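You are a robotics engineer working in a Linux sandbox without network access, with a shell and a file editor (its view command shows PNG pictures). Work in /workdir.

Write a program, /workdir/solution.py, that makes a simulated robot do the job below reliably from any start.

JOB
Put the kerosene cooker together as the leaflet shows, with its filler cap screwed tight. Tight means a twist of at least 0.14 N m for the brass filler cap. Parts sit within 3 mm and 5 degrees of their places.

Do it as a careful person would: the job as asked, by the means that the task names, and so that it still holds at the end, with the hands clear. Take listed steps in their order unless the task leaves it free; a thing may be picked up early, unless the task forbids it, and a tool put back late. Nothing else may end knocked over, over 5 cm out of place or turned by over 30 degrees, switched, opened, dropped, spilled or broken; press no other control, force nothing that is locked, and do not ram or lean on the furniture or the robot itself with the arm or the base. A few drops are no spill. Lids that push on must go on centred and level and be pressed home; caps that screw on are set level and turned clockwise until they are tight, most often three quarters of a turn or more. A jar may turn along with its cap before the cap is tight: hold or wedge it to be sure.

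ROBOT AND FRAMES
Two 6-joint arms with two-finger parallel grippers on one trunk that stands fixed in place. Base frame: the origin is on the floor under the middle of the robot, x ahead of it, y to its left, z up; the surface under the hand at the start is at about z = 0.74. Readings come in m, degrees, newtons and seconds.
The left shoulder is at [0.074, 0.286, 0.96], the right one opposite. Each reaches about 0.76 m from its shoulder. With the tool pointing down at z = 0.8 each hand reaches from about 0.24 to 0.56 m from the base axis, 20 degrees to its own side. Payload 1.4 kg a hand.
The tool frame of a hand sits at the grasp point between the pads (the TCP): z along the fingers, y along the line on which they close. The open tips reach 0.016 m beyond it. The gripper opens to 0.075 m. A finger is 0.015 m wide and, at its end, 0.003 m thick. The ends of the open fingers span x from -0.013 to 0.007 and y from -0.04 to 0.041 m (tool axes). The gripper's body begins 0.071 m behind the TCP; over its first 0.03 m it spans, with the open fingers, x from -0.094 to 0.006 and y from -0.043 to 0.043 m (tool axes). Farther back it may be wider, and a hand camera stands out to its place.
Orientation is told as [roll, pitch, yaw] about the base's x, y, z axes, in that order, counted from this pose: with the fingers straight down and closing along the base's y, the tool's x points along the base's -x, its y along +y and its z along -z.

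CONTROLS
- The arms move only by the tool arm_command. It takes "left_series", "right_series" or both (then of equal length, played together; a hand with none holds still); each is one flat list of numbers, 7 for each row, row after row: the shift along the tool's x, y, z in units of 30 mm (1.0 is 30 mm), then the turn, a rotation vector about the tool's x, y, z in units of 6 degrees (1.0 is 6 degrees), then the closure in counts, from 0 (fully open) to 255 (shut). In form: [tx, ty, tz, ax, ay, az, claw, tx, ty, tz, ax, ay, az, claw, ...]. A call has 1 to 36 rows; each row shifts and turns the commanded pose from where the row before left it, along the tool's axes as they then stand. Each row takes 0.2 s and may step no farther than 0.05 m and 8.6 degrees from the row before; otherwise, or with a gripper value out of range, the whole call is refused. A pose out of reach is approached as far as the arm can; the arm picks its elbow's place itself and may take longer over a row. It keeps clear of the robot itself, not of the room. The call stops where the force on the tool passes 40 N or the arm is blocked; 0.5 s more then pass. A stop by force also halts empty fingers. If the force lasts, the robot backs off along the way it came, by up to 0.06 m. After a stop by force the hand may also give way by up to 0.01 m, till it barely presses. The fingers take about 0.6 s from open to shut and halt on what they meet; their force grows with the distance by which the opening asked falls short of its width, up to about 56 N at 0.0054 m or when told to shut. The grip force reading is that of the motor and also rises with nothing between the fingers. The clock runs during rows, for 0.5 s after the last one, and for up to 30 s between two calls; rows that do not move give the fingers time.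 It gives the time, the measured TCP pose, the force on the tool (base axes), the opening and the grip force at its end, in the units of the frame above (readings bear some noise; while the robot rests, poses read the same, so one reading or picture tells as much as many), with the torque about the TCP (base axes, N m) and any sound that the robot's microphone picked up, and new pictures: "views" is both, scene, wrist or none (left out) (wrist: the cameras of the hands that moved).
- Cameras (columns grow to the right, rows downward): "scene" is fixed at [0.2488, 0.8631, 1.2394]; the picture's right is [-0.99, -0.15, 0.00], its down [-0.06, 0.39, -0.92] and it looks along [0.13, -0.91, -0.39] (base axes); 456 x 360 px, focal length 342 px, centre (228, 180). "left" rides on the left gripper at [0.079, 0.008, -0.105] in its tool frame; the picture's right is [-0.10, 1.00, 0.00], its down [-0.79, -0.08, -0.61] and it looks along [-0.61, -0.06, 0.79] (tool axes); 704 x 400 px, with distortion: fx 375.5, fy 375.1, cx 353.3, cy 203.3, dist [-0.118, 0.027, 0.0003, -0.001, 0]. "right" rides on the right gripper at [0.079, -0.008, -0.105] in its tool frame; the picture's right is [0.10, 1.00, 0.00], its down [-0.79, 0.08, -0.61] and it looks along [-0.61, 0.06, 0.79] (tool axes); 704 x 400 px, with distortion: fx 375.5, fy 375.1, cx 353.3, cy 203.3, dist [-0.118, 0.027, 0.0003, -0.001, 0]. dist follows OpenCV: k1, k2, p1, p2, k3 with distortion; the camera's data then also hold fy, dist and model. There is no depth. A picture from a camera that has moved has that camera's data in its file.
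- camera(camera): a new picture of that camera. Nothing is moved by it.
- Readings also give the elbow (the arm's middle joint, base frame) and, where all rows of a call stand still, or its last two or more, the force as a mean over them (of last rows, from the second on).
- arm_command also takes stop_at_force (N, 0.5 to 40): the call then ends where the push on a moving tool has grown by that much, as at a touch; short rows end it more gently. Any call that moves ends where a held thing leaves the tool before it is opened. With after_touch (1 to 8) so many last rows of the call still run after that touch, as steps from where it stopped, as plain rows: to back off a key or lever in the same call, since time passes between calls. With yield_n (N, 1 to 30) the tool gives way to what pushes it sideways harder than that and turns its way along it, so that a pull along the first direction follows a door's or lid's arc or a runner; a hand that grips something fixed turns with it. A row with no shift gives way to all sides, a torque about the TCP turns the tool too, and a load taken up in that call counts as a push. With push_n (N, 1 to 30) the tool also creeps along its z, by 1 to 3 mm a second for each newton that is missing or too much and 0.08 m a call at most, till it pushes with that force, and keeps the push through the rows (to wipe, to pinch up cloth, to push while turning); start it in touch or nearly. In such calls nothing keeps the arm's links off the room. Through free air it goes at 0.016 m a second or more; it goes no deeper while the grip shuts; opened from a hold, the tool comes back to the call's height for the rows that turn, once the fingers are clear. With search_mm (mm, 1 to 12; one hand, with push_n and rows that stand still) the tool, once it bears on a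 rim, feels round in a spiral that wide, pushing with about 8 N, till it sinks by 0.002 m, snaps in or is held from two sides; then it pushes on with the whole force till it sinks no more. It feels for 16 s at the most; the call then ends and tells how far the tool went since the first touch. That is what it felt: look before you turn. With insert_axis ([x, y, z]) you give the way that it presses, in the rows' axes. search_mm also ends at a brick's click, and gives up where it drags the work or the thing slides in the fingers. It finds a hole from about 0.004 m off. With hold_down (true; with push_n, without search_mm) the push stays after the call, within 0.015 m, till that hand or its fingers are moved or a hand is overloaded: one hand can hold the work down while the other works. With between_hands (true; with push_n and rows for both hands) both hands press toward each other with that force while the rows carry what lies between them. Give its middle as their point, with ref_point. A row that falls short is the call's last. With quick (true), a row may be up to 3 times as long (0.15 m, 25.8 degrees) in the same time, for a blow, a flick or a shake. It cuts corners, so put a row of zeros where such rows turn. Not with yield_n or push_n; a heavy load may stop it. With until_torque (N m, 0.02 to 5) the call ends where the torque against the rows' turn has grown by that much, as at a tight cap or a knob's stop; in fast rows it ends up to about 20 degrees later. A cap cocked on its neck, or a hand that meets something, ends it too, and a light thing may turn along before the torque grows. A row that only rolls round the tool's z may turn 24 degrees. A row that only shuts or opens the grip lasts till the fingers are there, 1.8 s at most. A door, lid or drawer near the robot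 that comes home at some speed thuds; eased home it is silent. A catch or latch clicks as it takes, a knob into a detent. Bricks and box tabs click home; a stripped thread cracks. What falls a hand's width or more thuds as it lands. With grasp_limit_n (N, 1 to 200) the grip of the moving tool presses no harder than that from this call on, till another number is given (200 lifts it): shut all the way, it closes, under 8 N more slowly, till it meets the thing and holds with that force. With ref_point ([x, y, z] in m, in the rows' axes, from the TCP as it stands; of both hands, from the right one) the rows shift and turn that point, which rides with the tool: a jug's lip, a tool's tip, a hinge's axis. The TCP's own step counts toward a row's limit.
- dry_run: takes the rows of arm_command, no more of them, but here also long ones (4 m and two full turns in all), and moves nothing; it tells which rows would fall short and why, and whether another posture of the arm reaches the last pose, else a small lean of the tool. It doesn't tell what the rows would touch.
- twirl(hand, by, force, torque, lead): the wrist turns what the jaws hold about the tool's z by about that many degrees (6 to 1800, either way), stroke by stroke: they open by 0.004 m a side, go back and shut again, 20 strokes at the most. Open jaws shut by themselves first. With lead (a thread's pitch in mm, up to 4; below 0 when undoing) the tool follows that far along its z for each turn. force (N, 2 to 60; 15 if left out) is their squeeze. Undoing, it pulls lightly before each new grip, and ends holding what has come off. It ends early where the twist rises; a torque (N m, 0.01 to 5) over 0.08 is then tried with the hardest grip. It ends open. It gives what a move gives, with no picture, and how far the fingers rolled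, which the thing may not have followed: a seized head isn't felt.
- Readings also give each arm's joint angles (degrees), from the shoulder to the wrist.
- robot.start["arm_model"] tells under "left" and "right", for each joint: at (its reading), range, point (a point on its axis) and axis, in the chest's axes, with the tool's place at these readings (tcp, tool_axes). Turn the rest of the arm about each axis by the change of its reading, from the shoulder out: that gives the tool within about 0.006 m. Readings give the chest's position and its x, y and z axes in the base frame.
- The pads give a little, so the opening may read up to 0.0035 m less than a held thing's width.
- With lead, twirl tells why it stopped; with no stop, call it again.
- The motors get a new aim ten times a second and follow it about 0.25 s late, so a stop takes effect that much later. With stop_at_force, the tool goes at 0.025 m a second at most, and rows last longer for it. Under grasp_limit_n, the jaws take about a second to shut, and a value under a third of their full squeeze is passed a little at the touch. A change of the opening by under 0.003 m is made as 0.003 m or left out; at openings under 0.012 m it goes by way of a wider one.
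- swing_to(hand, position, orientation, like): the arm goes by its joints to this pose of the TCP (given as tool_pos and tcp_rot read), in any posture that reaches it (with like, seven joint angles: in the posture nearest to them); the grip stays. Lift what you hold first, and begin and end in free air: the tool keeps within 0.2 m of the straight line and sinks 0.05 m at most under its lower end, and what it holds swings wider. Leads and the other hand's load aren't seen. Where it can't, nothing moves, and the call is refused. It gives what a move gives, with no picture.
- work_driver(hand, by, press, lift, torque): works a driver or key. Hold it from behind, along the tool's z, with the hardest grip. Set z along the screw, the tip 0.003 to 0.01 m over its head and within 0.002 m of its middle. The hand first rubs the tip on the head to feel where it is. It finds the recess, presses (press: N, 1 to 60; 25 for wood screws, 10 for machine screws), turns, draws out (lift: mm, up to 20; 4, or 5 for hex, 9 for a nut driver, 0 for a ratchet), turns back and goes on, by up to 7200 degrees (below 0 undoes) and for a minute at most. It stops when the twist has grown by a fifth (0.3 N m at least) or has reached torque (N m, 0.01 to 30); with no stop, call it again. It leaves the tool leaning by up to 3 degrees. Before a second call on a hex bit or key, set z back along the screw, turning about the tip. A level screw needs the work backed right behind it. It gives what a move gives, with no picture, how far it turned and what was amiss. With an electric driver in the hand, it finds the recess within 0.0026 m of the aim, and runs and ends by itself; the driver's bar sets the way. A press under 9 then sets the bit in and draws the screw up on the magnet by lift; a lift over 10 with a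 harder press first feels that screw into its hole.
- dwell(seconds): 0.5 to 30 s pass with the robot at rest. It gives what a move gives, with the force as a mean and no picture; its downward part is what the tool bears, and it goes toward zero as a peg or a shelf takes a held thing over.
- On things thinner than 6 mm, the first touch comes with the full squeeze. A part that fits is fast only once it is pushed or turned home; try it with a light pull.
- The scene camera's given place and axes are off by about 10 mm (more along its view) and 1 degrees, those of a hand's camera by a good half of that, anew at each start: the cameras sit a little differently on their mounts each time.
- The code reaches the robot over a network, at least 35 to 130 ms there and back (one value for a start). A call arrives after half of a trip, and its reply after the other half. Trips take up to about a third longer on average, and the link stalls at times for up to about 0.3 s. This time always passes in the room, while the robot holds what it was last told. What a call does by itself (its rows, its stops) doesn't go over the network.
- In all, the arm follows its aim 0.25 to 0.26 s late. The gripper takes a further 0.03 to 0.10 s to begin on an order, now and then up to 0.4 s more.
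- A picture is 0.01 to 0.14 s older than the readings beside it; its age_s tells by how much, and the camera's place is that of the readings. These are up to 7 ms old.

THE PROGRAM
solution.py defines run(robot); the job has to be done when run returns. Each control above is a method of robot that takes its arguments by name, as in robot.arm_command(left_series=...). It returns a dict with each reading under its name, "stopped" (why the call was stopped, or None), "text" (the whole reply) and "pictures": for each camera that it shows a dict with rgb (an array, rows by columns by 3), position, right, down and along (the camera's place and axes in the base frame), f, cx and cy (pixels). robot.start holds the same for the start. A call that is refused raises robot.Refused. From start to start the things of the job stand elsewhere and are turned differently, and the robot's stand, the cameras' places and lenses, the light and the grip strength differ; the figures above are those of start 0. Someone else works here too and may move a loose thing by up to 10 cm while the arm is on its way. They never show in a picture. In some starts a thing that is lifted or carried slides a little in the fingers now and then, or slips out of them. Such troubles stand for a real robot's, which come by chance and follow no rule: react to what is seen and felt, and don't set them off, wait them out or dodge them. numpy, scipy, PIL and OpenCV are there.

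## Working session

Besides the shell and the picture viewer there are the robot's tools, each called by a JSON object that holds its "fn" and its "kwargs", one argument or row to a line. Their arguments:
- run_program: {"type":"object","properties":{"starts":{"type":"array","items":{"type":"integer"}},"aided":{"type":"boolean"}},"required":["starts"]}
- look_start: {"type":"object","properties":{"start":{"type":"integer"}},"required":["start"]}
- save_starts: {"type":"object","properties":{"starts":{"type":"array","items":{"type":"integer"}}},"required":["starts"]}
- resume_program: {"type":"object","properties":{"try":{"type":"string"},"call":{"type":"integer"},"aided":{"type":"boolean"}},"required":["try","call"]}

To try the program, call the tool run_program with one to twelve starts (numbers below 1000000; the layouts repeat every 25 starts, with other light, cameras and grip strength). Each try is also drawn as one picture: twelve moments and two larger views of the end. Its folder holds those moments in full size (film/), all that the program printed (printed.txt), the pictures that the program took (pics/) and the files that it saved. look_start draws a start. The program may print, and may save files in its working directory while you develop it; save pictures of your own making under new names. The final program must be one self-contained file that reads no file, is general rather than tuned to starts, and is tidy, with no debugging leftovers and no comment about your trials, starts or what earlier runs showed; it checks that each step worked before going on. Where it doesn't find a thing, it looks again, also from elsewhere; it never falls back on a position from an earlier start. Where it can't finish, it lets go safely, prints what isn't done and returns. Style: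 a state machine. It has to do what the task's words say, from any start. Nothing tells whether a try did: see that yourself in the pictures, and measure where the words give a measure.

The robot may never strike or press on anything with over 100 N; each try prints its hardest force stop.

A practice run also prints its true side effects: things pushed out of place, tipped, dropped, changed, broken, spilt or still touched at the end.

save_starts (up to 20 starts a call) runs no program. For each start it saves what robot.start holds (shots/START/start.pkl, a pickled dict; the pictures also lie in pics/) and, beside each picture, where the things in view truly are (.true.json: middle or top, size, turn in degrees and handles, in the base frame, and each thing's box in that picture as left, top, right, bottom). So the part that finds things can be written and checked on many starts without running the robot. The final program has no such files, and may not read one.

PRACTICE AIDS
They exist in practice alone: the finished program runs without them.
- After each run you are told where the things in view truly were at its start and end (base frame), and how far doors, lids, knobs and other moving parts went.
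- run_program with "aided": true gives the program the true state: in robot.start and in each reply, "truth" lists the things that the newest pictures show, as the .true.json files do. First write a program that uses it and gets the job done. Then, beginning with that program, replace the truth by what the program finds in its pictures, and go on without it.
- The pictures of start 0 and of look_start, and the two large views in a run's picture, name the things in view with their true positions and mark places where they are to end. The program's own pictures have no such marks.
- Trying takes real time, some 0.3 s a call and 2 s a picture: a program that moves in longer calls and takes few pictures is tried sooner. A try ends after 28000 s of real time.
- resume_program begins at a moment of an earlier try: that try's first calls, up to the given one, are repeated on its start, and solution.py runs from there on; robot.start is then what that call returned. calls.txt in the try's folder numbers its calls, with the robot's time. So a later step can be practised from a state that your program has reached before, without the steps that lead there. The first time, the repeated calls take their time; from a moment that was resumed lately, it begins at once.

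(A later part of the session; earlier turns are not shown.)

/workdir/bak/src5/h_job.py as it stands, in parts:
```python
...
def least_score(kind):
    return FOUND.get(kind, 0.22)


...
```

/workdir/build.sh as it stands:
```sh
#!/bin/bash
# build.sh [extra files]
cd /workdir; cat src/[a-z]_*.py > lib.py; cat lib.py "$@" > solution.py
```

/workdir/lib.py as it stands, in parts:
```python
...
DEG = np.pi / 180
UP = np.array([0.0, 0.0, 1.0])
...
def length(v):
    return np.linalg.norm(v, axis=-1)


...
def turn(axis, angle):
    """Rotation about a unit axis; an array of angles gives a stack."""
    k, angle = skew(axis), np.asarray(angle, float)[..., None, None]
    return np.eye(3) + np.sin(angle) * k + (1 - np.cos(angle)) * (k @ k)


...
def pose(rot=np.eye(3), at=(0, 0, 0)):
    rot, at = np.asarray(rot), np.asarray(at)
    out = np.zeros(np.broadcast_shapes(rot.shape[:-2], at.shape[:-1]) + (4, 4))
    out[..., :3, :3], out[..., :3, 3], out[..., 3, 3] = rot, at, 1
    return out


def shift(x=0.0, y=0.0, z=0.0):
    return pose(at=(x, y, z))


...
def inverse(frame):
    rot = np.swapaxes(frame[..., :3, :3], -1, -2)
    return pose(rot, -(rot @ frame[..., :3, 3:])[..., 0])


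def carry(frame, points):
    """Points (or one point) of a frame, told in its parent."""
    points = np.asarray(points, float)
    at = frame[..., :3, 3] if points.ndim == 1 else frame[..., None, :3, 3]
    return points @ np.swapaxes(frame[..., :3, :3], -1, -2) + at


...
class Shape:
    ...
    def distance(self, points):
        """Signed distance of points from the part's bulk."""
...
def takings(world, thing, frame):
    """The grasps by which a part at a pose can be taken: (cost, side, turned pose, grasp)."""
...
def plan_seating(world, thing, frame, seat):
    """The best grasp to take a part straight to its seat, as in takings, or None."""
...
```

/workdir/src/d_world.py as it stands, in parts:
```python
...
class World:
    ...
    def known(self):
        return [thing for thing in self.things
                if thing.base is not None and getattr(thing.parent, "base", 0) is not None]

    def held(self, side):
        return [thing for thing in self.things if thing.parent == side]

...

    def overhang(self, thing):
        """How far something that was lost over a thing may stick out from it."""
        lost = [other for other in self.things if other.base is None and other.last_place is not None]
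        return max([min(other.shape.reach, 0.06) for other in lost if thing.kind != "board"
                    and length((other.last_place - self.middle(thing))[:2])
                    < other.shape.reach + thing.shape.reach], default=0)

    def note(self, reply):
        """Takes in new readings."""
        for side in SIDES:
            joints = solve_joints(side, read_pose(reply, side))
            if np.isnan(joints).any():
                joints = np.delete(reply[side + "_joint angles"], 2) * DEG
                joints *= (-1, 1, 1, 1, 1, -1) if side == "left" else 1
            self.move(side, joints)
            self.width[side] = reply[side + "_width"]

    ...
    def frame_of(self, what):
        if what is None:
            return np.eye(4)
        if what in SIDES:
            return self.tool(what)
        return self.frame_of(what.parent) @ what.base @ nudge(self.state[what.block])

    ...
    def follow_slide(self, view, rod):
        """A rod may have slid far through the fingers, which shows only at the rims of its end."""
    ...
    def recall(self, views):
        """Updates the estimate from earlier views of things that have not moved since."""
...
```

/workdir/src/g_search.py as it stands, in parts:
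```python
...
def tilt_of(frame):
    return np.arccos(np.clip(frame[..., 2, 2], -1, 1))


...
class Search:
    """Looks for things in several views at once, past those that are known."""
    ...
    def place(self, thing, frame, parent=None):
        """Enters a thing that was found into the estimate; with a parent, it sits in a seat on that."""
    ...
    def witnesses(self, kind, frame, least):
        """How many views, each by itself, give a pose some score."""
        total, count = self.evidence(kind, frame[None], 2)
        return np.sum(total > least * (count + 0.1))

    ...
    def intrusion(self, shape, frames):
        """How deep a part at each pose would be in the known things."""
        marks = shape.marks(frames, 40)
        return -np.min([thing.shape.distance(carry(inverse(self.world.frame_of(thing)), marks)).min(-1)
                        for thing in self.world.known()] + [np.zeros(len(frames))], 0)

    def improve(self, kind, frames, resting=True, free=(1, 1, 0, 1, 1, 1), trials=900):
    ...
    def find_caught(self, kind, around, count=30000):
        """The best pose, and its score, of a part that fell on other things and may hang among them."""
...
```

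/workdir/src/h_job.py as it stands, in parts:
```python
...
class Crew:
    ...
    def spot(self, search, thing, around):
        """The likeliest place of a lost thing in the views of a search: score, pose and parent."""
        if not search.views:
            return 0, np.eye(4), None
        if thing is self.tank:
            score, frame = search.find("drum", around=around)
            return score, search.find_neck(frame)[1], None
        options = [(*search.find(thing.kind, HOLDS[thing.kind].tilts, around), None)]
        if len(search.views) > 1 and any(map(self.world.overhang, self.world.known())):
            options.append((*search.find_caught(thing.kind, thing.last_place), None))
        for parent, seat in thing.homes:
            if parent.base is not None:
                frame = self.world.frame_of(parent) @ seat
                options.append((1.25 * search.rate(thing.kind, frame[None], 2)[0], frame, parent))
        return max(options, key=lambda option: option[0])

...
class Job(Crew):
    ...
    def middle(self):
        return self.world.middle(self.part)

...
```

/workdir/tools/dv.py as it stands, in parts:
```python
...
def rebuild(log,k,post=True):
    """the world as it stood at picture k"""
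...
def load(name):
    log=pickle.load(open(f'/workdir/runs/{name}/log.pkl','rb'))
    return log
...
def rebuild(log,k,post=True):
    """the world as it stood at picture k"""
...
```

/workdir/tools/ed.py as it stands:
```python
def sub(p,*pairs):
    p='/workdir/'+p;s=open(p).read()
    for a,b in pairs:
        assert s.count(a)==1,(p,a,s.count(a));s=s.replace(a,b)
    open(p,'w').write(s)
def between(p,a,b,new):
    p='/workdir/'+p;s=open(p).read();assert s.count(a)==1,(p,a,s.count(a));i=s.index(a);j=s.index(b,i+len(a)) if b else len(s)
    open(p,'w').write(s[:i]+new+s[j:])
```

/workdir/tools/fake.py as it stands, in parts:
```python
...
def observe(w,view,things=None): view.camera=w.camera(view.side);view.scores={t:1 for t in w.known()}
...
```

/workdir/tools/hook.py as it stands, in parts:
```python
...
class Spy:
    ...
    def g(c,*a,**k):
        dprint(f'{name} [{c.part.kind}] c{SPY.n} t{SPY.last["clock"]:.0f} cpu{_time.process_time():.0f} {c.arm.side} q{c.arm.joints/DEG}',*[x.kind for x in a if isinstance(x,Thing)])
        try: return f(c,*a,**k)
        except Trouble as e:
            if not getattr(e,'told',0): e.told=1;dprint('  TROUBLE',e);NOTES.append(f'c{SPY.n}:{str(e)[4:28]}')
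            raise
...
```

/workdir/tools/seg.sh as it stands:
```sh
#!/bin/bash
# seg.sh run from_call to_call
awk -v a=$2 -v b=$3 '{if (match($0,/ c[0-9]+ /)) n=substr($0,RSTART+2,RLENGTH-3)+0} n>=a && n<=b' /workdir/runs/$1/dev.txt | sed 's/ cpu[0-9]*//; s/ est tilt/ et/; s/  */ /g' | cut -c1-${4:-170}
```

```bash
cd /workdir/tools; export OMP_NUM_THREADS=1; cat > /tmp/e3.py <<'EOF'
from ed import *
between('src/d_world.py','    def overhang(self','    def note(self','''    def under(self, lost):
        """The things that a lost one may have fallen on."""
        if lost.base is not None or lost.last_place is None:
            return []
        return [thing for thing in self.known() if thing.kind != "board"
                and length((lost.last_place - self.middle(thing))[:2]) < lost.shape.reach + thing.shape.radius]

    def overhang(self, thing):
        """How far something that has fallen on a thing may stick out from it."""
        return max([min(lost.shape.reach, 0.06) for lost in self.things if thing in self.under(lost)], default=0)

''')
sub('src/h_job.py',("any(map(self.world.overhang, self.world.known()))","self.world.under(thing)"))
EOF
PYTHONPATH=. python3 /tmp/e3.py; cd ..; ./build.sh tools/hook.py; cd tools; cat > t3.py <<'EOF'
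from dv import *
log=load('023_start18')
views=[]
for k in range(489,497):
    w,v,sc=rebuild(log,k);views.append(v)
tk=[t for t in log['pics'][490]['truth'] if 'tank' in t['name']][0]
C=w.frame_of(w.things[0])@inverse(pose(turn(UP,tk['yaw']*DEG),[*tk['centre'][:2],.752]))
true=carry(C,(0.481,0.076,0.943));last=carry(C,(0.5,0.072,1.0))
sup=w.things[-1];sup.last_place=last;print([t.kind for t in w.under(sup)])
for sel in([0,1],[1,2],[0,1,2,3],[4,5,6],[5,7]):
  s=Search(w,[views[i] for i in sel])
  for rep in range(3):
    t=time.time();sc,F=s.find_caught('support',last)
    print(sel,'%.2f'%sc,(carry(F,(0,0,.013))-true)*1e3,'%.0f'%(tilt_of(F)/DEG),'t%.1f'%(time.time()-t),s.witnesses('support',F,.17))
  for kind in('leg','cap','inner sleeve','jacket','outer sleeve','burner'):
    sc,G=s.find_caught(kind,last);print('   false',kind,'%.2f'%(sc/least_score(kind)),s.witnesses(kind,G,least_score(kind)),end=';')
  print()
s.place(sup,F);w.recall(views[-2:]);F=w.frame_of(sup);print((carry(F,(0,0,.013))-true)*1e3,tilt_of(F)/DEG,views[-1].scores.get(sup))
print([(round(c,1),sd,round(np.arcsin(g[2,0])/DEG)) for c,sd,t,g in takings(w,sup,F)])
seat=w.frame_of(w.things[0])@shift(z=.19);p=plan_seating(w,sup,F,seat);print(p and p[:2])
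EOF
python3 t3.py
```

```text
['tank', 'cap', 'burner', 'inner sleeve', 'outer sleeve', 'jacket', 'leg', 'leg', 'leg', 'leg']
[0, 1] 0.15 [ 5.34 14.5  30.61] 48 t7.1 1
[0, 1] 0.18 [ 0.87  5.21 -0.84] 18 t3.2 2
[0, 1] 0.21 [ 42.05 -41.98 -80.3 ] 134 t2.8 2
   false leg 1.10 1;   false cap 0.60 1;   false inner sleeve 0.79 1;   false jacket 0.93 1;   false outer sleeve 0.88 1;   false burner 0.65 1;
[1, 2] 0.24 [-0.73  1.05 -1.06] 18 t4.8 2
[1, 2] 0.13 [-1.54  1.69 -3.92] 17 t3.9 1
[1, 2] 0.24 [-1.11  1.3  -0.79] 19 t3.2 2
   false leg 1.19 1;   false cap 0.60 1;   false inner sleeve 0.79 1;   false jacket 0.60 0;   false outer sleeve 1.38 1;   false burner 0.76 1;
[0, 1, 2, 3] 0.19 [-0.8   0.23 -0.35] 18 t4.6 3
[0, 1, 2, 3] 0.21 [-0.46  1.19 -0.38] 18 t4.2 3
[0, 1, 2, 3] 0.19 [-0.74 -0.06 -0.39] 18 t4.0 3
   false leg 1.06 1;   false cap 0.42 0;   false inner sleeve 0.63 0;   false jacket 0.56 0;   false outer sleeve 1.47 1;   false burner 0.87 2;
[4, 5, 6] 0.18 [ 80.66  68.51 -68.88] 61 t5.0 1
[4, 5, 6] 0.13 [ 1.26  0.56 -1.2 ] 16 t4.0 2
[4, 5, 6] 0.16 [ 90.54  26.66 -83.16] 62 t4.0 1
   false leg 1.12 1;   false cap 0.79 2;   false inner sleeve 0.94 1;   false jacket 0.94 3;   false outer sleeve 0.78 1;   false burner 0.72 1;
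[5, 7] 0.27 [ 0.21 -1.82 -1.31] 16 t3.7 2
[5, 7] 0.21 [-0.24 -2.06 -2.15] 17 t2.9 2
[5, 7] 0.26 [ 0.25 -1.86 -1.4 ] 16 t3.0 2
   false leg 1.30 2;   false cap 0.63 1;   false inner sleeve 0.97 2;   false jacket 0.62 0;   false outer sleeve 1.06 1;   false burner 0.79 1;
[-0.14 -1.5  -1.13] 16.566951443971984 0.4452181818181818
[(np.float64(2.1), 'left', 10), (np.float64(0.2), 'left', 0), (np.float64(1.2), 'left', 0), (np.float64(0.1), 'left', -10), (np.float64(1.3), 'left', -10), (np.float64(0.1), 'left', -20), (np.float64(1.2), 'left', -20), (np.float64(0.1), 'left', -28), (np.float64(1.3), 'left', -28), (np.float64(0.1), 'left', -36), (np.float64(1.5), 'left', -36), (np.float64(0.1), 'left', -44), (np.float64(1.6), 'left', -44), (np.float64(0.2), 'left', -52), (np.float64(1.6), 'left', -52), (np.float64(1.9), 'left', -60), (np.float64(2.5), 'left', -60), (np.float64(2.0), 'right', 10), (np.float64(1.5), 'right', 0), (np.float64(1.9), 'right', 0), (np.float64(3.1), 'right', -10), (np.float64(0.9), 'right', -10), (np.float64(2.0), 'right', -20), (np.float64(0.8), 'right', -20), (np.float64(0.9), 'right', -28), (np.float64(1.0), 'right', -28), (np.float64(0.7), 'right', -36), (np.float64(1.1), 'right', -36), (np.float64(0.6), 'right', -44), (np.float64(1.2), 'right', -44), (np.float64(0.5), 'right', -52), (np.float64(1.3), 'right', -52), (np.float64(1.7), 'right', -60), (np.float64(3.0), 'right', -60)]
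(np.float64(2.4974887555189835), 'left')
```

```bash
cd /workdir/tools; export OMP_NUM_THREADS=1; cat > /tmp/e4.py <<'EOF'
from ed import *
sub('src/g_search.py',('''        """How deep a part at each pose would be in the known things."""
        marks = shape.marks(frames, 40)
        return -np.min([thing.shape.distance(carry(inverse(self.world.frame_of(thing)), marks)).min(-1)
                        for thing in self.world.known()] + [np.zeros(len(frames))], 0)
''','''        """How deep a part at each pose would be in the known things that do not give way."""
        marks = shape.marks(frames, 40)
        return -np.min([thing.shape.distance(carry(inverse(self.world.frame_of(thing)), marks)).min(-1)
                        for thing in self.world.known() if not thing.shape.slim], 0)
'''))
EOF
PYTHONPATH=. python3 /tmp/e4.py; cd ..; ./build.sh tools/hook.py; cd tools; (python3 t3.py | grep -v "^\[(np" | cut -c1-160 > /tmp/t3.txt &) ; cat > t4.py <<'EOF'
from dv import *
for name,ks in(('023_start3',range(123,132)),('023_start4',range(160,169)),('023_start11',range(143,147))):
    log=load(name)
    for k in ks:
        p=log['pics'][k];w,v,sc=rebuild(log,k,post=False)
        for leg in w.held(v.side):
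            b=leg.base.copy();t=time.time();w.follow_slide(v,leg);d=(inverse(b)@leg.base)[2,3];t=time.time()-t
            w.observe(v);print(name,k,'slide %.0f'%(d*1e3),'score %.2f was %.2f'%(v.scores.get(leg,-1),p['scores'].get(w.things.index(leg),-1)),'t%.2f'%t)
EOF
python3 t4.py; python3 fake.py 0 18; cat /tmp/t3.txt
```

```text
023_start3 123 slide -27 score 0.36 was 0.42 t0.26
023_start3 124 slide 0 score 0.40 was 0.40 t0.23
023_start3 127 slide -15 score 0.47 was 0.41 t0.26
023_start3 129 slide -18 score 0.41 was 0.33 t0.27
023_start3 131 slide -16 score 0.39 was 0.34 t0.24
023_start4 160 slide -13 score 0.52 was 0.45 t0.19
023_start4 161 slide 0 score 0.44 was 0.45 t0.24
023_start4 164 slide -9 score 0.55 was 0.45 t0.31
023_start4 166 slide -11 score 0.43 was 0.38 t0.27
023_start4 168 slide -8 score 0.55 was 0.48 t0.28
023_start11 144 slide 0 score 0.54 was 0.54 t0.16
023_start11 145 slide 0 score 0.52 was 0.48 t0.49
== 0
The cooker is assembled, its cap tight.
c419 p132 t853 cpu28 []
cap:r0 bur:r10 inn:l28 out:l36 jac:l36 leg:r20 leg:r28 leg:r20 leg:r10 sup:r20 cpu 38
== 18
The cooker is assembled, its cap tight.
c425 p132 t854 cpu52 []
cap:l36 bur:l20 inn:l20 out:l28 jac:l28 leg:l52 leg:r44 leg:r28 leg:r44 sup:r44 cpu 31
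```

```bash
cd /workdir; cat /tmp/t3.txt; grep -E "^  p(12[2-9]|13[01]) " runs/023_start3/dev.txt | cut -c1-190; grep -E "^  p(159|16[0-8]) " runs/023_start4/dev.txt | cut -c1-190;  grep -E "^  p(14[2-6]) " runs/023_start11/dev.txt | cut -c1-190
```

```text
  p122 c498 r w28.0 t40 b63 LEG43 l22 s37 b25 l17  | true [  85.2 -164.8   75. ] tilt 0 yaw -90.0 err [-0.3 -0.5  0.7] est tilt 0.3
  p123 c502 r w6.7 t44 b63 b43 j54 l7 s34 LEG42 off 112.3 -33.1 0.3 | true [  84.2 -164.7   79. ] tilt 0 yaw -98.0 err [-7.  -0.7 18.4] est tilt 0.3
  p124 c506 r w6.7 t35 b63 b21 i37 o34 j38 l32 s31 LEG40 off 8.5 39.3 1.6 | true [ 62.5 -55.8 151. ] tilt 1 yaw -77.0 err [-0.9 -0.6 18.7] est tilt 1.6
  p125 c512 l w0.0 t30 b54 b40 j41 l25 s41 LEG37 off 0.3 23.4 1.6 | true [ 57.6 -54.3 137. ] tilt 2 yaw -77.0 err [-0.6 -0.7 16.9] est tilt 1.6
  p126 c516 l w0.0 t37 b66 b54 i49 o43 j46 l16 l13 LEG39 l33 s43 off 0.2 23.2 1.8 | true [ 57.6 -54.3 137. ] tilt 2 yaw -77.0 err [-0.1 -0.4 16.7] est tilt 1.8
  p127 c520 r w6.7 t30 b63 b41 i36 o34 j35 LEG41 l30 s36 off 1.3 18.0 0.5 | true [ 55.6 -54.1 131. ] tilt 0 yaw -77.0 err [-1.1 -0.4 17.5] est tilt 0.5
  p128 c521 l w0.0 t36 b68 b53 i50 o44 j47 l14 l14 LEG35 l34 s44 off 0.7 17.4 0.2 | true [ 55.6 -54.1 131. ] tilt 0 yaw -77.0 err [-0.6 -0.3 16.9] est tilt 0.2
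  p129 c525 r w6.7 t32 b64 b40 i37 o35 j36 LEG33 l30 s36 off 0.5 16.0 1.1 | true [ 54.5 -55.  130. ] tilt 1 yaw -77.0 err [-0.4 -0.2 16.5] est tilt 1.1
  p130 c526 l w0.0 t36 b68 b54 i48 o45 j48 l13 l16 LEG34 l34 s47 off 0.2 15.7 1.0 | true [ 54.5 -55.  130. ] tilt 1 yaw -77.0 err [-0.5 -0.2 16.2] est tilt 1.0
  p131 c529 r w6.7 t34 b64 b48 i32 o37 j35 LEG34 l30 s35 off 0.4 15.7 0.8 | true [ 54.5 -55.  130. ] tilt 1 yaw -77.0 err [-0.8 -0.3 16.2] est tilt 0.8
  p159 c573 r w28.6 t46 b62 b55 j39 l32 LEG49 s47  | true [346.2   0.1  75. ] tilt 0 yaw -91.0 err [0.8 3.  0.5] est tilt 0.1
  p160 c577 r w11.5 t47 b60 b71 j48 l25 s45 LEG45  | true [344.2  -1.   91. ] tilt 0 yaw -87.0 err [ 2.5  0.3 12.4] est tilt 1.2
  p161 c580 r w11.5 t39 b75 c49 b57 o54 j54 l24 l37 l46 LEG45 off 10.5 45.8 5.0 | true [ 52.9 -52.2 166. ] tilt 2 yaw -58.0 err [ 0.6  1.1 10. ] est tilt 5.0
  p162 c584 l w0.0 t44 b51 b68 o31 j56 l32 l7 l38 s45 LEG35 off 2.1 23.1 1.6 | true [ 55.  -56.1 144. ] tilt 2 yaw -58.0 err [0.3 1.4 9.5] est tilt 1.6
  p163 c588 l w0.0 t43 b61 c48 b78 o33 j58 l27 LEG35 l51 s50 off 2.2 23.8 1.7 | true [ 55.  -56.1 145. ] tilt 2 yaw -58.0 err [-0.1  0.7  9.3] est tilt 1.7
  p164 c592 r w11.5 t45 b75 c58 b61 o40 j57 l26 l35 LEG45 l45 s48 off 1.8 17.5 0.8 | true [ 54.  -56.1 139. ] tilt 0 yaw -58.0 err [1.3 0.1 9. ] est tilt 0.8
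  p165 c593 l w0.0 t46 b51 b65 o31 j53 l34 l11 LEG33 l38 s46 off 0.7 17.1 0.6 | true [ 54.  -56.1 139. ] tilt 0 yaw -58.0 err [0.6 0.7 8.6] est tilt 0.6
  p166 c597 r w11.5 t43 b77 c56 b59 o36 j58 l38 LEG38 l43 s49 off 3.2 8.0 0.8 | true [ 54.  -56.1 130. ] tilt 1 yaw -58.0 err [-0.9  2.2  8.5] est tilt 0.8
  p167 c598 l w0.0 t46 b50 b71 o30 j56 l30 l6 LEG41 l40 s44 off 0.5 7.8 0.8 | true [ 54.  -56.1 130. ] tilt 1 yaw -58.0 err [-0.1  1.5  8.3] est tilt 0.8
  p168 c601 r w11.5 t43 b76 c61 b62 i55 j60 l35 LEG48 l40 s48 off 1.6 7.6 1.4 | true [ 54.  -56.1 130. ] tilt 1 yaw -58.0 err [0.7 0.3 8.1] est tilt 1.4
  p142 c514 r w27.8 t56 b60 LEG53 s44  | true [346.3 -71.   75. ] tilt 0 yaw -91.0 err [-0.6 -3.5  1.6] est tilt 0.0
  p143 c519 r w27.8 t55 b60 LEG54 s47  | true [346.3 -71.   75. ] tilt 0 yaw -91.0 err [-0.6 -3.4  1.5] est tilt 0.1
  p144 c523 r w11.7 t61 b63 s44 LEG54  | true [347.3 -69.9  95. ] tilt 1 yaw -96.0 err [-1.  -5.6  4.3] est tilt 2.0
  p145 c526 r w11.7 t48 b74 c54 b54 i46 o55 j54 l33 l48 s48 LEG48 off 2.9 48.5 0.6 | true [ 56.9 -50.  173. ] tilt 1 yaw -51.0 err [ 0.6 -3.7  6. ] est tilt 0.6
  p146 c530 l w0.0 t42 b44 b59 j42 l5 l39 l43 s36 LEG36 off 2.9 19.5 0.7 | true [ 55.9 -51.  147. ] tilt 1 yaw -51.0 err [-0.9 -1.   3. ] est tilt 0.7
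```

```bash
cd /workdir; sleep 20; cat /tmp/t3.txt
```

```text
(no output)
```

{"fn": "run_program", "kwargs": {
  "starts": [12,16,18,28,31,34],
  "aided": true
}}

```text
start 12: the program ran to its end; ended at 1664 s after 667 calls; force stops 0; side effects: stove leg2 is still touched; picture: runs/024_start12/film.png
truly, at the start (base frame, m): teal kerosene tank middle [0.444, -0.104, 0.787], turned -89.0 degrees; wick burner middle [0.264, 0.014, 0.791], turned 150.0 degrees; capped inner sleeve middle [0.299, 0.188, 0.791], turned 156.0 degrees; pierced outer sleeve middle [0.528, 0.252, 0.789], turned 127.0 degrees; red heat jacket middle [0.474, 0.096, 0.797], turned -1.0 degrees; cooker leg middle [0.302, -0.451, 0.827], turned -89.0 degrees; cooker leg middle [0.372, -0.45, 0.827], turned -89.0 degrees; cooker leg middle [0.442, -0.449, 0.827], turned -89.0 degrees; cooker leg middle [0.512, -0.449, 0.827], turned -89.0 degrees; black pan support middle [0.48, -0.335, 0.765], turned -5.0 degrees; brass filler cap middle [0.251, -0.158, 0.762], turned -40.0 degrees; cream work board middle [0.404, -0.105, 0.754], turned -89.0 degrees
truly, at the end (base frame, m): teal kerosene tank middle [0.443, -0.104, 0.787], turned -90.0 degrees; wick burner middle [0.443, -0.103, 0.846], turned 90.0 degrees; capped inner sleeve middle [0.439, -0.097, 0.893], turned 121.0 degrees; pierced outer sleeve middle [0.434, -0.09, 0.897], turned 67.0 degrees; red heat jacket middle [0.429, -0.082, 0.896], turned -3.0 degrees; cooker leg middle [0.302, -0.45, 0.827], turned -89.0 degrees; cooker leg middle [0.341, -0.443, 0.949], turned -73.0 degrees; cooker leg middle [0.499, -0.16, 0.882], turned -56.0 degrees; black pan support middle [0.48, -0.335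, 0.765], turned -5.0 degrees; brass filler cap middle [0.367, -0.105, 0.822], turned -78.0 degrees; cream work board middle [0.404, -0.105, 0.754], turned -89.0 degrees
While clearing up: no place to set the leg down.
Not done: leg, leg, support; no place to set the leg down.
c667 p196 t1664 cpu233 ['c241:inner sleeve is not wher', 'c602:leg does not show over i', "c663:of the right arm's reach", 'c663:lace to set the leg down', 'c663:lace to set the leg down', 'c663:lace to set the leg down', 'c663:lace to set the leg down', 'c663:lace to set the leg down', 'c663:lace to set the leg down', 'c663:lace to set the leg down', 'BH664']

start 16: the program ran to its end; ended at 1613 s after 655 calls; force stops 0; side effects: none; picture: runs/024_start16/film.png
truly, at the start (base frame, m): teal kerosene tank middle [0.441, -0.047, 0.787], turned -90.0 degrees; wick burner middle [0.275, 0.135, 0.791], turned -78.0 degrees; capped inner sleeve middle [0.36, 0.25, 0.791], turned 164.0 degrees; pierced outer sleeve middle [0.526, 0.276, 0.789], turned 162.0 degrees; red heat jacket middle [0.508, 0.156, 0.797], turned 168.0 degrees; cooker leg middle [0.298, -0.393, 0.827], turned -90.0 degrees; cooker leg middle [0.368, -0.393, 0.827], turned -90.0 degrees; cooker leg middle [0.438, -0.392, 0.827], turned -90.0 degrees; cooker leg middle [0.508, -0.392, 0.827], turned -90.0 degrees; black pan support middle [0.534, -0.246, 0.765], turned -4.0 degrees; brass filler cap middle [0.258, -0.033, 0.762], turned 151.0 degrees
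truly, at the end (base frame, m): teal kerosene tank middle [0.441, -0.047, 0.787], turned -90.0 degrees; wick burner middle [0.44, -0.047, 0.846], turned -96.0 degrees; capped inner sleeve middle [0.439, -0.047, 0.89], turned 127.0 degrees; pierced outer sleeve middle [0.44, -0.047, 0.888], turned 144.0 degrees; red heat jacket middle [0.439, -0.047, 0.896], turned 153.0 degrees; cooker leg middle [0.386, -0.103, 0.882], turned -33.0 degrees; cooker leg middle [0.386, 0.007, 0.882], turned -33.0 degrees; cooker leg middle [0.496, 0.008, 0.882], turned -46.0 degrees; cooker leg middle [0.496, -0.102, 0.882], turned -56.0 degrees; black pan support middle [0.441, -0.048, 0.954], turned 0.0 degrees; brass filler cap middle [0.365, -0.047, 0.822], turned 116.0 degrees
The cooker is assembled, its cap tight.
c655 p197 t1613 cpu211 []

start 18: the program ran to its end; ended at 1794 s after 721 calls; force stops 0; side effects: none; picture: runs/024_start18/film.png
truly, at the start (base frame, m): teal kerosene tank middle [0.497, 0.073, 0.787], turned -90.0 degrees; wick burner middle [0.31, 0.085, 0.791], turned 86.0 degrees; capped inner sleeve middle [0.432, 0.363, 0.791], turned 169.0 degrees; pierced outer sleeve middle [0.574, 0.416, 0.789], turned -17.0 degrees; red heat jacket middle [0.54, 0.258, 0.797], turned -90.0 degrees; cooker leg middle [0.355, -0.274, 0.827], turned -90.0 degrees; cooker leg middle [0.425, -0.273, 0.827], turned -90.0 degrees; cooker leg middle [0.495, -0.272, 0.827], turned -90.0 degrees; cooker leg middle [0.565, -0.272, 0.827], turned -90.0 degrees; black pan support middle [0.6, -0.138, 0.765], turned 118.0 degrees; brass filler cap middle [0.275, -0.115, 0.755], turned 25.0 degrees; cream work board middle [0.457, 0.072, 0.754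], turned -90.0 degrees
truly, at the end (base frame, m): teal kerosene tank middle [0.496, 0.073, 0.787], turned -90.0 degrees; wick burner middle [0.496, 0.074, 0.846], turned 99.0 degrees; capped inner sleeve middle [0.495, 0.074, 0.89], turned 137.0 degrees; pierced outer sleeve middle [0.495, 0.074, 0.888], turned -66.0 degrees; red heat jacket middle [0.495, 0.074, 0.896], turned -94.0 degrees; cooker leg middle [0.552, 0.128, 0.882], turned -79.0 degrees; cooker leg middle [0.441, 0.128, 0.882], turned -46.0 degrees; cooker leg middle [0.551, 0.017, 0.882], turned -57.0 degrees; cooker leg middle [0.441, 0.018, 0.882], turned -43.0 degrees; black pan support middle [0.496, 0.073, 0.955], turned 180.0 degrees; brass filler cap middle [0.42, 0.073, 0.822], turned 128.0 degrees
The cooker is assembled, its cap tight.
c721 p213 t1794 cpu227 []

start 28: the program ran to its end; ended at 1631 s after 643 calls; force stops 0; side effects: none; picture: runs/024_start28/film.png
truly, at the start (base frame, m): teal kerosene tank middle [0.384, -0.12, 0.787], turned 7.0 degrees; wick burner middle [0.392, 0.377, 0.791], turned -64.0 degrees; capped inner sleeve middle [0.507, 0.373, 0.791], turned 98.0 degrees; pierced outer sleeve middle [0.594, 0.397, 0.789], turned -83.0 degrees; red heat jacket middle [0.557, 0.262, 0.797], turned 168.0 degrees; cooker leg middle [0.345, -0.275, 0.827], turned -90.0 degrees; cooker leg middle [0.415, -0.275, 0.827], turned -90.0 degrees; cooker leg middle [0.485, -0.275, 0.827], turned -90.0 degrees; cooker leg middle [0.555, -0.275, 0.827], turned -90.0 degrees; black pan support middle [0.612, -0.174, 0.765], turned 91.0 degrees; brass filler cap middle [0.32, 0.099, 0.762], turned 66.0 degrees; cream work board middle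 [0.45, 0.07, 0.754], turned -90.0 degrees
truly, at the end (base frame, m): teal kerosene tank middle [0.384, -0.12, 0.787], turned 7.0 degrees; wick burner middle [0.383, -0.12, 0.846], turned -131.0 degrees; capped inner sleeve middle [0.383, -0.119, 0.89], turned 26.0 degrees; pierced outer sleeve middle [0.383, -0.119, 0.888], turned -139.0 degrees; red heat jacket middle [0.383, -0.119, 0.896], turned 122.0 degrees; cooker leg middle [0.445, -0.168, 0.882], turned -72.0 degrees; cooker leg middle [0.335, -0.18, 0.882], turned -50.0 degrees; cooker leg middle [0.323, -0.071, 0.882], turned -50.0 degrees; cooker leg middle [0.432, -0.059, 0.882], turned -50.0 degrees; black pan support middle [0.384, -0.119, 0.954], turned 96.0 degrees; brass filler cap middle [0.393, -0.195, 0.822], turned 26.0 degrees
The cooker is assembled, its cap tight.
c643 p182 t1631 cpu204 []

start 31: the program ran to its end; ended at 1694 s after 674 calls; force stops 0; side effects: none; picture: runs/024_start31/film.png
truly, at the start (base frame, m): teal kerosene tank middle [0.488, 0.063, 0.787], turned -89.0 degrees; wick burner middle [0.299, 0.235, 0.791], turned 70.0 degrees; capped inner sleeve middle [0.389, 0.426, 0.791], turned 72.0 degrees; pierced outer sleeve middle [0.517, 0.365, 0.789], turned -72.0 degrees; red heat jacket middle [0.529, 0.249, 0.797], turned -89.0 degrees; cooker leg middle [0.349, -0.284, 0.827], turned -89.0 degrees; cooker leg middle [0.419, -0.283, 0.827], turned -89.0 degrees; cooker leg middle [0.489, -0.282, 0.827], turned -89.0 degrees; cooker leg middle [0.559, -0.28, 0.827], turned -89.0 degrees; black pan support middle [0.59, -0.143, 0.765], turned 9.0 degrees; brass filler cap middle [0.307, -0.132, 0.762], turned -165.0 degrees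; cream work board middle [0.448, 0.063, 0.754], turned -89.0 degrees
truly, at the end (base frame, m): teal kerosene tank middle [0.487, 0.064, 0.787], turned -90.0 degrees; wick burner middle [0.487, 0.065, 0.846], turned 61.0 degrees; capped inner sleeve middle [0.488, 0.065, 0.89], turned 17.0 degrees; pierced outer sleeve middle [0.486, 0.065, 0.888], turned -111.0 degrees; red heat jacket middle [0.486, 0.065, 0.896], turned -112.0 degrees; cooker leg middle [0.541, 0.12, 0.882], turned -56.0 degrees; cooker leg middle [0.543, 0.01, 0.882], turned -56.0 degrees; cooker leg middle [0.433, 0.008, 0.882], turned -47.0 degrees; cooker leg middle [0.431, 0.118, 0.882], turned -45.0 degrees; black pan support middle [0.487, 0.064, 0.954], turned 2.0 degrees; brass filler cap middle [0.411, 0.063, 0.822], turned -150.0 degrees
The cooker is assembled, its cap tight.
c674 p192 t1694 cpu222 ['BH632']

start 34: the program ran to its end; ended at 1869 s after 735 calls; force stops 0; side effects: none; picture: runs/024_start34/film.png
truly, at the start (base frame, m): teal kerosene tank middle [0.502, 0.087, 0.787], turned -90.0 degrees; wick burner middle [0.339, 0.276, 0.791], turned 63.0 degrees; capped inner sleeve middle [0.357, 0.439, 0.791], turned -44.0 degrees; pierced outer sleeve middle [0.54, 0.417, 0.789], turned -57.0 degrees; red heat jacket middle [0.548, 0.272, 0.797], turned -90.0 degrees; cooker leg middle [0.355, -0.257, 0.827], turned -90.0 degrees; cooker leg middle [0.425, -0.258, 0.827], turned -90.0 degrees; cooker leg middle [0.495, -0.258, 0.827], turned -90.0 degrees; cooker leg middle [0.565, -0.258, 0.827], turned -90.0 degrees; black pan support middle [0.536, -0.123, 0.765], turned -90.0 degrees; brass filler cap middle [0.32, -0.134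, 0.762], turned -127.0 degrees; cream work board middle [0.462, 0.087, 0.754], turned -90.0 degrees
truly, at the end (base frame, m): teal kerosene tank middle [0.502, 0.088, 0.787], turned -91.0 degrees; wick burner middle [0.501, 0.088, 0.846], turned 36.0 degrees; capped inner sleeve middle [0.501, 0.089, 0.89], turned -103.0 degrees; pierced outer sleeve middle [0.501, 0.089, 0.888], turned -97.0 degrees; red heat jacket middle [0.5, 0.089, 0.896], turned -126.0 degrees; cooker leg middle [0.558, 0.142, 0.882], turned -57.0 degrees; cooker leg middle [0.557, 0.032, 0.882], turned -80.0 degrees; cooker leg middle [0.446, 0.034, 0.882], turned -57.0 degrees; cooker leg middle [0.448, 0.144, 0.882], turned -49.0 degrees; black pan support middle [0.503, 0.088, 0.954], turned -91.0 degrees; brass filler cap middle [0.426, 0.089, 0.822], turned -104.0 degrees
The cooker is assembled, its cap tight.
c735 p226 t1869 cpu222 ['BH625']
```

```bash
cd /workdir; cat /tmp/t3.txt; tools/seg.sh 024_start12 540 670 190
```

```text
['tank', 'cap', 'burner', 'inner sleeve', 'outer sleeve', 'jacket', 'leg', 'leg', 'leg', 'leg']
[0, 1] 0.15 [ 5.34 14.5  30.61] 48 t9.2 1
[0, 1] 0.19 [ 0.29  1.96 -0.79] 17 t4.9 2
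[0, 1] 0.21 [ 42.05 -41.98 -80.3 ] 134 t3.5 2
   false leg 1.10 1;   false cap 0.60 1;   false inner sleeve 0.79 1;   false jacket 0.96 1;   false outer sleeve 0.86 1;   false burner 0.64 1;
[1, 2] 0.24 [-0.74  1.5  -0.35] 19 t3.8 2
[1, 2] 0.13 [-1.54  1.69 -3.92] 17 t2.4 1
[1, 2] 0.24 [-1.11  1.3  -0.79] 19 t2.3 2
   false leg 1.19 1;   false cap 0.60 1;   false inner sleeve 0.79 1;   false jacket 0.60 0;   false outer sleeve 1.38 1;   false burner 0.76 1;
[0, 1, 2, 3] 0.23 [-0.48  0.6  -0.44] 17 t3.8 4
[0, 1, 2, 3] 0.21 [-0.46  1.19 -0.38] 18 t3.6 3
[0, 1, 2, 3] 0.19 [-0.74 -0.06 -0.39] 18 t3.8 3
   false leg 1.06 1;   false cap 0.42 0;   false inner sleeve 0.63 0;   false jacket 0.56 0;   false outer sleeve 1.47 1;   false burner 0.87 2;
[4, 5, 6] 0.19 [ 75.72  72.48 -60.21] 62 t4.4 2
[4, 5, 6] 0.20 [-0.2  -2.32 -1.9 ] 17 t3.9 2
[4, 5, 6] 0.16 [ 90.54  26.66 -83.16] 62 t3.4 1
   false leg 1.12 1;   false cap 0.79 2;   false inner sleeve 0.94 1;   false jacket 0.94 3;   false outer sleeve 0.80 1;   false burner 0.63 1;
[5, 7] 0.25 [ 0.09 -1.91 -0.45] 16 t2.7 2
[5, 7] 0.20 [ 0.08 -1.49 -4.27] 20 t2.5 2
[5, 7] 0.26 [ 0.25 -1.86 -1.4 ] 16 t2.6 2
   false leg 1.27 2;   false cap 0.63 1;   false inner sleeve 0.97 2;   false jacket 0.62 0;   false outer sleeve 1.06 1;   false burner 0.79 1;
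[-0.14 -1.5  -1.13] 16.566951443971984 0.4452181818181818
(np.float64(2.4974887555189835), 'left')
 p152 c541 r w6.8 LEG49 t48 b72 c61 b40 i60 o55 j47 l33 s48 off 2.1 23.5 0.9 | true [ 53. -48. 131.] tilt 5 yaw -43.0 err [ 1.2 -6.7 23. ] et 0.9
 p153 c542 l w0.0 t43 b69 c51 b53 j45 LEG-0 l6 s41 off 2.1 23.5 0.9 | true [ 53. -48. 131.] tilt 5 yaw -43.0 err [ 1.2 -6.7 23. ] et 0.9
lower [leg] c542 t1374 right q[24.2 17.5 88.1 62.9 91.4 6.5]
 p154 c546 r w6.8 t20 b73 c48 b17 i44 o27 j19 l18 l28 s42 off 50.2 18.3 8.8 | true [ 51. -32. 128.] tilt 8 yaw -46.0 err [-4.1 14.9 20. ] et 8.8
 p155 c547 l w0.0 t44 b70 c49 b44 j46 l5 s42 off 50.2 18.3 8.8 | true [ 51. -32. 128.] tilt 8 yaw -47.0 err [-4.1 14.9 20. ] et 8.8
 p156 c550 r w6.8 t23 b72 c43 b27 i48 o39 j22 l20 l25 s45 off 51.9 18.1 9.3 | true [ 52. -32. 128.] tilt 9 yaw -47.0 err [-4.9 16.1 19.7] et 9.3
 p157 c551 l w0.0 t42 b66 c48 b35 j43 l2 s42 off 51.9 18.1 9.3 | true [ 52. -31. 128.] tilt 9 yaw -47.0 err [-4.9 15.1 19.7] et 9.3
 p158 c553 r w6.8 t27 b74 c17 b48 i52 o46 j29 l14 l23 s44 off 46.9 18.2 7.3 | true [ 52. -31. 128.] tilt 9 yaw -45.0 err [-4.4 12.6 20.1] et 7.3
 p159 c554 l w0.0 t42 b68 c46 b48 j54 l-1 s42 LEG-5 off 46.9 18.2 7.3 | true [ 52. -31. 128.] tilt 9 yaw -45.0 err [-4.4 12.6 20.1] et 7.3
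align [leg] c554 t1403 right q[23.8 19. 87.3 56.5 92.6 6.4]
 p160 c558 r w6.7 t49 b72 c60 b10 i8 o27 j25 s47 LEG4 off 17.2 -6.4 2.6 | true [ 56. -2. 144.] tilt 47 yaw -33.0 err [ 12.5 -49. -19.9] et 2.6
 p161 c559 l w0.0 t44 b69 c45 b56 j37 l1 s42 LEG6 off 17.2 -6.4 2.6 | true [ 56. -2. 144.] tilt 47 yaw -33.0 err [ 12.5 -49. -19.9] et 2.6
 p162 c563 r w6.7 t48 b67 c55 b8 i4 o2 j-1 l28 s48 LEG4 off 2.2 1.3 0.3 | true [ 46. -5. 167.] tilt 48 yaw -35.0 err [ 10.9 -49.6 -35.2] et 0.3
 p163 c564 l w0.0 t41 b68 c45 b9 j2 l11 s44 LEG8 off 2.2 1.3 0.3 | true [ 46. -5. 167.] tilt 48 yaw -35.0 err [ 10.9 -49.6 -35.2] et 0.3
 p164 c568 l w0.0 t39 b56 c28 b11 j-4 l51 s47 LEG9 off 2.5 1.4 0.3 | true [ 46. -5. 167.] tilt 48 yaw -35.0 err [ 11.1 -49.5 -35.1] et 0.3
 p165 c572 l w0.0 t49 b63 c51 b64 i-2 o7 j1 l25 l1 s40 LEG3 off 2.3 1.5 0.3 | true [ 45. -4. 167.] tilt 48 yaw -35.0 err [ 12. -50.6 -35. ] et 0.3
 p166 c575 l w0.0 t48 b54 b8 o9 j-0 l31 l18 s41 LEG8 off 2.2 1.5 0.3 | true [ 45. -4. 167.] tilt 48 yaw -35.0 err [ 11.9 -50.5 -35. ] et 0.3
 p167 c578 r w6.7 t47 b68 c56 b12 i-1 o5 j-1 l32 s44 LEG8 off 0.8 12.3 0.0 | true [ 44. -6. 184.] tilt 48 yaw -34.0 err [ 11.4 -49.9 -41.2] et 0.0
 p168 c579 l w0.0 t43 b55 b8 o9 j-2 l33 l17 s38 LEG13 off 0.8 12.3 0.0 | true [ 44. -5. 184.] tilt 48 yaw -34.0 err [ 11.4 -50.9 -41.2] et 0.0
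 p169 c583 r w6.7 t45 b67 c54 b39 i2 o-1 j7 l35 s48 LEG9 off 4.6 19.5 0.6 | true [ 40. -7. 191.] tilt 48 yaw -34.0 err [ 12. -50.3 -41. ] et 0.6
 p170 c584 l w0.0 t49 b54 b62 o-3 j4 l34 l16 s39 LEG10 off 4.6 19.6 0.6 | true [ 40. -7. 191.] tilt 48 yaw -34.0 err [ 12. -50.3 -41. ] et 0.6
 p171 c588 l w0.0 t14 b59 c30 b17 j-1 l30 s40 LEG5 off 4.1 19.8 0.6 | true [ 39. -7. 191.] tilt 48 yaw -34.0 err [ 13.6 -50.3 -40.7] et 0.6
 p172 c592 l w0.0 t52 b62 c56 b81 o19 j8 l31 s46 LEG4 off 4.1 19.8 0.6 | true [ 39. -7. 191.] tilt 48 yaw -34.0 err [ 13.5 -50.2 -40.7] et 0.6
 p173 c596 l w0.0 t41 b69 c64 b40 j4 l25 s30 LEG7 off 4.1 19.8 0.6 | true [ 39. -7. 191.] tilt 48 yaw -34.0 err [ 13.5 -50.2 -40.7] et 0.6
 p174 c598 r w6.7 t43 b64 c55 b35 i3 o-0 j6 l31 s44 LEG6 off 1.1 17.7 0.1 | true [ 42. -5. 189.] tilt 48 yaw -34.0 err [ 12.2 -50.1 -40.8] et 0.1
 p175 c599 l w0.0 t39 b67 c58 b45 j6 l34 s32 LEG8 off 1.1 17.7 0.1 | true [ 42. -5. 189.] tilt 48 yaw -34.0 err [ 12.2 -50.1 -40.8] et 0.1
 p176 c601 r w6.7 t44 b64 c55 b38 i2 o-0 j7 l35 s44 LEG7 off 0.8 1.3 0.1 | true [ 42. -4. 190.] tilt 48 yaw -34.0 err [ 13.2 -50.5 -58.2] et 0.1
 p177 c602 l w0.0 t40 b65 c59 b40 j5 l32 s32 LEG10 off 0.8 1.3 0.1 | true [ 42. -5. 190.] tilt 48 yaw -34.0 err [ 13.2 -49.5 -58.2] et 0.1
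 TROUBLE the leg does not show over its seat
recover [leg] c602 t1514 right q[24.5 18.5 77.7 72.4 91.8 6.5]
carry_over [leg] c603 t1520 right q[24.6 19.4 71.4 77.8 91.7 6.5]
 p178 c607 r w6.7 t43 b72 c56 b32 i2 o-1 j3 l12 s46 LEG7 off 7.4 48.0 1.2 | true [ 36. -6. 237.] tilt 49 yaw -21.0 err [ 23.5 -44.7 -58.5] et 1.2
 p179 c613 l w0.0 t47 b63 c55 b12 j-2 l40 l-1 s36 LEG19 off 3.8 20.9 0.5 | true [ 29. -11. 210.] tilt 49 yaw -21.0 err [ 23.9 -46.3 -58.6] et 0.5
 p180 c617 l w0.0 t40 b62 c50 b9 i-3 o17 j-3 l30 l32 s42 LEG6 off 3.9 21.1 0.5 | true [ 29. -11. 210.] tilt 49 yaw -21.0 err [ 23.8 -46.3 -58.4] et 0.5
 p181 c621 l w0.0 t33 b67 c75 b36 o1 j-0 l27 l17 l5 s43 LEG12 off 4.0 21.2 0.5 | true [ 29. -11. 210.] tilt 49 yaw -21.0 err [ 23.7 -46.4 -58.3] et 0.5
align [leg] c621 t1563 right q[25.7 19.1 72.4 77.1 89.5 -7.4]
 p182 c625 r w6.7 t44 b73 c52 b25 i-2 o4 j3 l12 s47 LEG10 off 0.8 -4.9 0.2 | true [ 30. -10. 208.] tilt 49 yaw -20.0 err [ 24.9 -45.8 -82.4] et 0.2
 p183 c626 l w0.0 t35 b66 c72 b34 o-5 j-1 l29 l19 l5 s41 LEG11 off 0.8 -4.9 0.2 | true [ 30. -10. 208.] tilt 49 yaw -20.0 err [ 24.9 -45.8 -82.4] et 0.2
 p184 c629 r w6.7 t45 b72 c57 b23 i-1 o5 j2 l9 s45 LEG8 off 0.5 -3.4 0.2 | true [ 56. 56. 130.] tilt 1 yaw -56.0 err [ -1.2 -111.4 -2.9] et 0.2
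 p185 c630 l w0.0 t34 b66 c62 b37 o3 j-2 l30 l15 l9 s42 LEG9 off 0.5 -3.4 0.2 | true [ 56. 56. 130.] tilt 1 yaw -56.0 err [ -1.2 -111.4 -2.9] et 0.2
 p186 c634 l w0.0 t50 b60 c51 b9 j5 l31 s43 LEG10 off 0.4 -2.9 0.2 | true [ 56. 56. 130.] tilt 1 yaw -56.0 err [ -1.3 -111.1 -2.4] et 0.2
 p187 c638 l w0.0 t40 b65 c51 b-3 i4 o24 j-4 l36 l34 s39 LEG15 off 0.1 -2.9 0.2 | true [ 56. 56. 130.] tilt 1 yaw -56.0 err [ -1.1 -110.9 -2.4] et 0.2
 p188 c641 l w0.0 t42 b60 c55 b33 j1 l32 l15 s42 LEG14 off 0.2 -2.9 0.2 | true [ 56. 56. 130.] tilt 1 yaw -56.0 err [ -1.2 -110.8 -2.4] et 0.2
 p189 c645 r w6.7 t36 b72 c51 b28 i1 o1 j1 l11 s42 LEG5 off 23.7 -16.8 2.4 | true [ 56. 56. 130.] tilt 1 yaw -56.0 err [ -9.2 -92.4 -16.3] et 2.4
 p190 c646 l w0.0 t44 b59 c58 b30 j2 l33 l8 s42 LEG19 off 23.7 -16.7 2.4 | true [ 56. 56. 130.] tilt 1 yaw -56.0 err [ -9.2 -92.4 -16.3] et 2.4
 p191 c650 r w6.7 t38 b72 c55 b27 i-2 o4 j1 l11 s40 LEG9 off 22.3 -39.6 2.6 | true [ 56. 56. 130.] tilt 1 yaw -56.0 err [ -8.6 -93.8 -39.1] et 2.6
 p192 c651 l w0.0 t43 b59 c58 b33 j1 l34 l10 s40 LEG7 off 22.3 -39.6 2.6 | true [ 56. 56. 130.] tilt 1 yaw -56.0 err [ -8.6 -93.8 -39.1] et 2.6
 p193 c655 l w0.0 t15 b56 c13 b2 j-3 l29 s39 LEG11 off 21.9 -39.3 2.6 | true [ 56. 56. 130.] tilt 1 yaw -56.0 err [ -8.5 -94.2 -38.8] et 2.6
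 p194 c659 l w0.0 t52 b69 c51 b-11 i0 o-5 j6 l-3 s41 LEG4 off 21.7 -39.2 2.6 | true [ 56. 56. 130.] tilt 1 yaw -56.0 err [ -8.4 -94.4 -38.7] et 2.6
 p195 c663 l w0.0 t45 b55 c50 b47 j9 l28 l23 s40 LEG9 off 21.5 -39.1 2.6 | true [ 56. 56. 130.] tilt 1 yaw -56.0 err [ -8.3 -94.5 -38.6] et 2.6
 TROUBLE out of the right arm's reach
recover [leg] c663 t1643 right q[25.4 21.4 60.4 84.3 90. -7.7]
carry_over [leg] c663 t1643 right q[25.4 21.4 60.4 84.3 90. -7.7]
put_aside [leg] c663 t1643 right q[25.4 21.4 60.4 84.3 90. -7.7]
 TROUBLE no place to set the leg down
recover [leg] c663 t1643 right q[25.4 21.4 60.4 84.3 90. -7.7]
carry_over [leg] c663 t1643 right q[25.4 21.4 60.4 84.3 90. -7.7]
put_aside [leg] c663 t1643 right q[25.4 21.4 60.4 84.3 90. -7.7]
 TROUBLE no place to set the leg down
recover [leg] c663 t1643 right q[25.4 21.4 60.4 84.3 90. -7.7]
carry_over [leg] c663 t1643 right q[25.4 21.4 60.4 84.3 90. -7.7]
put_aside [leg] c663 t1643 right q[25.4 21.4 60.4 84.3 90. -7.7]
 TROUBLE no place to set the leg down
recover [leg] c663 t1643 right q[25.4 21.4 60.4 84.3 90. -7.7]
put_aside [leg] c663 t1643 right q[25.4 21.4 60.4 84.3 90. -7.7]
 TROUBLE no place to set the leg down
recover [leg] c663 t1643 right q[25.4 21.4 60.4 84.3 90. -7.7]
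carry_over [leg] c663 t1643 right q[25.4 21.4 60.4 84.3 90. -7.7]
put_aside [leg] c663 t1643 right q[25.4 21.4 60.4 84.3 90. -7.7]
 TROUBLE no place to set the leg down
recover [leg] c663 t1643 right q[25.4 21.4 60.4 84.3 90. -7.7]
carry_over [leg] c663 t1643 right q[25.4 21.4 60.4 84.3 90. -7.7]
put_aside [leg] c663 t1643 right q[25.4 21.4 60.4 84.3 90. -7.7]
 TROUBLE no place to set the leg down
finish [leg] c663 t1643 right q[25.4 21.4 60.4 84.3 90. -7.7]
put_aside [leg] c663 t1643 right q[25.4 21.4 60.4 84.3 90. -7.7]
 TROUBLE no place to set the leg down
 BEHIND 664 right aim [ 12. -21.8 48.7 57.2 74.4 -17.5] at [ 14.1 -8.1 21.7 75.3 77.1 -18.1] tcp [ 273.5 -224.7 1408.9] F [0.1, 0.8, 0.6] clock: 1649.5 left_tool_pos: [0.2479, -0.1559, 0.919
```

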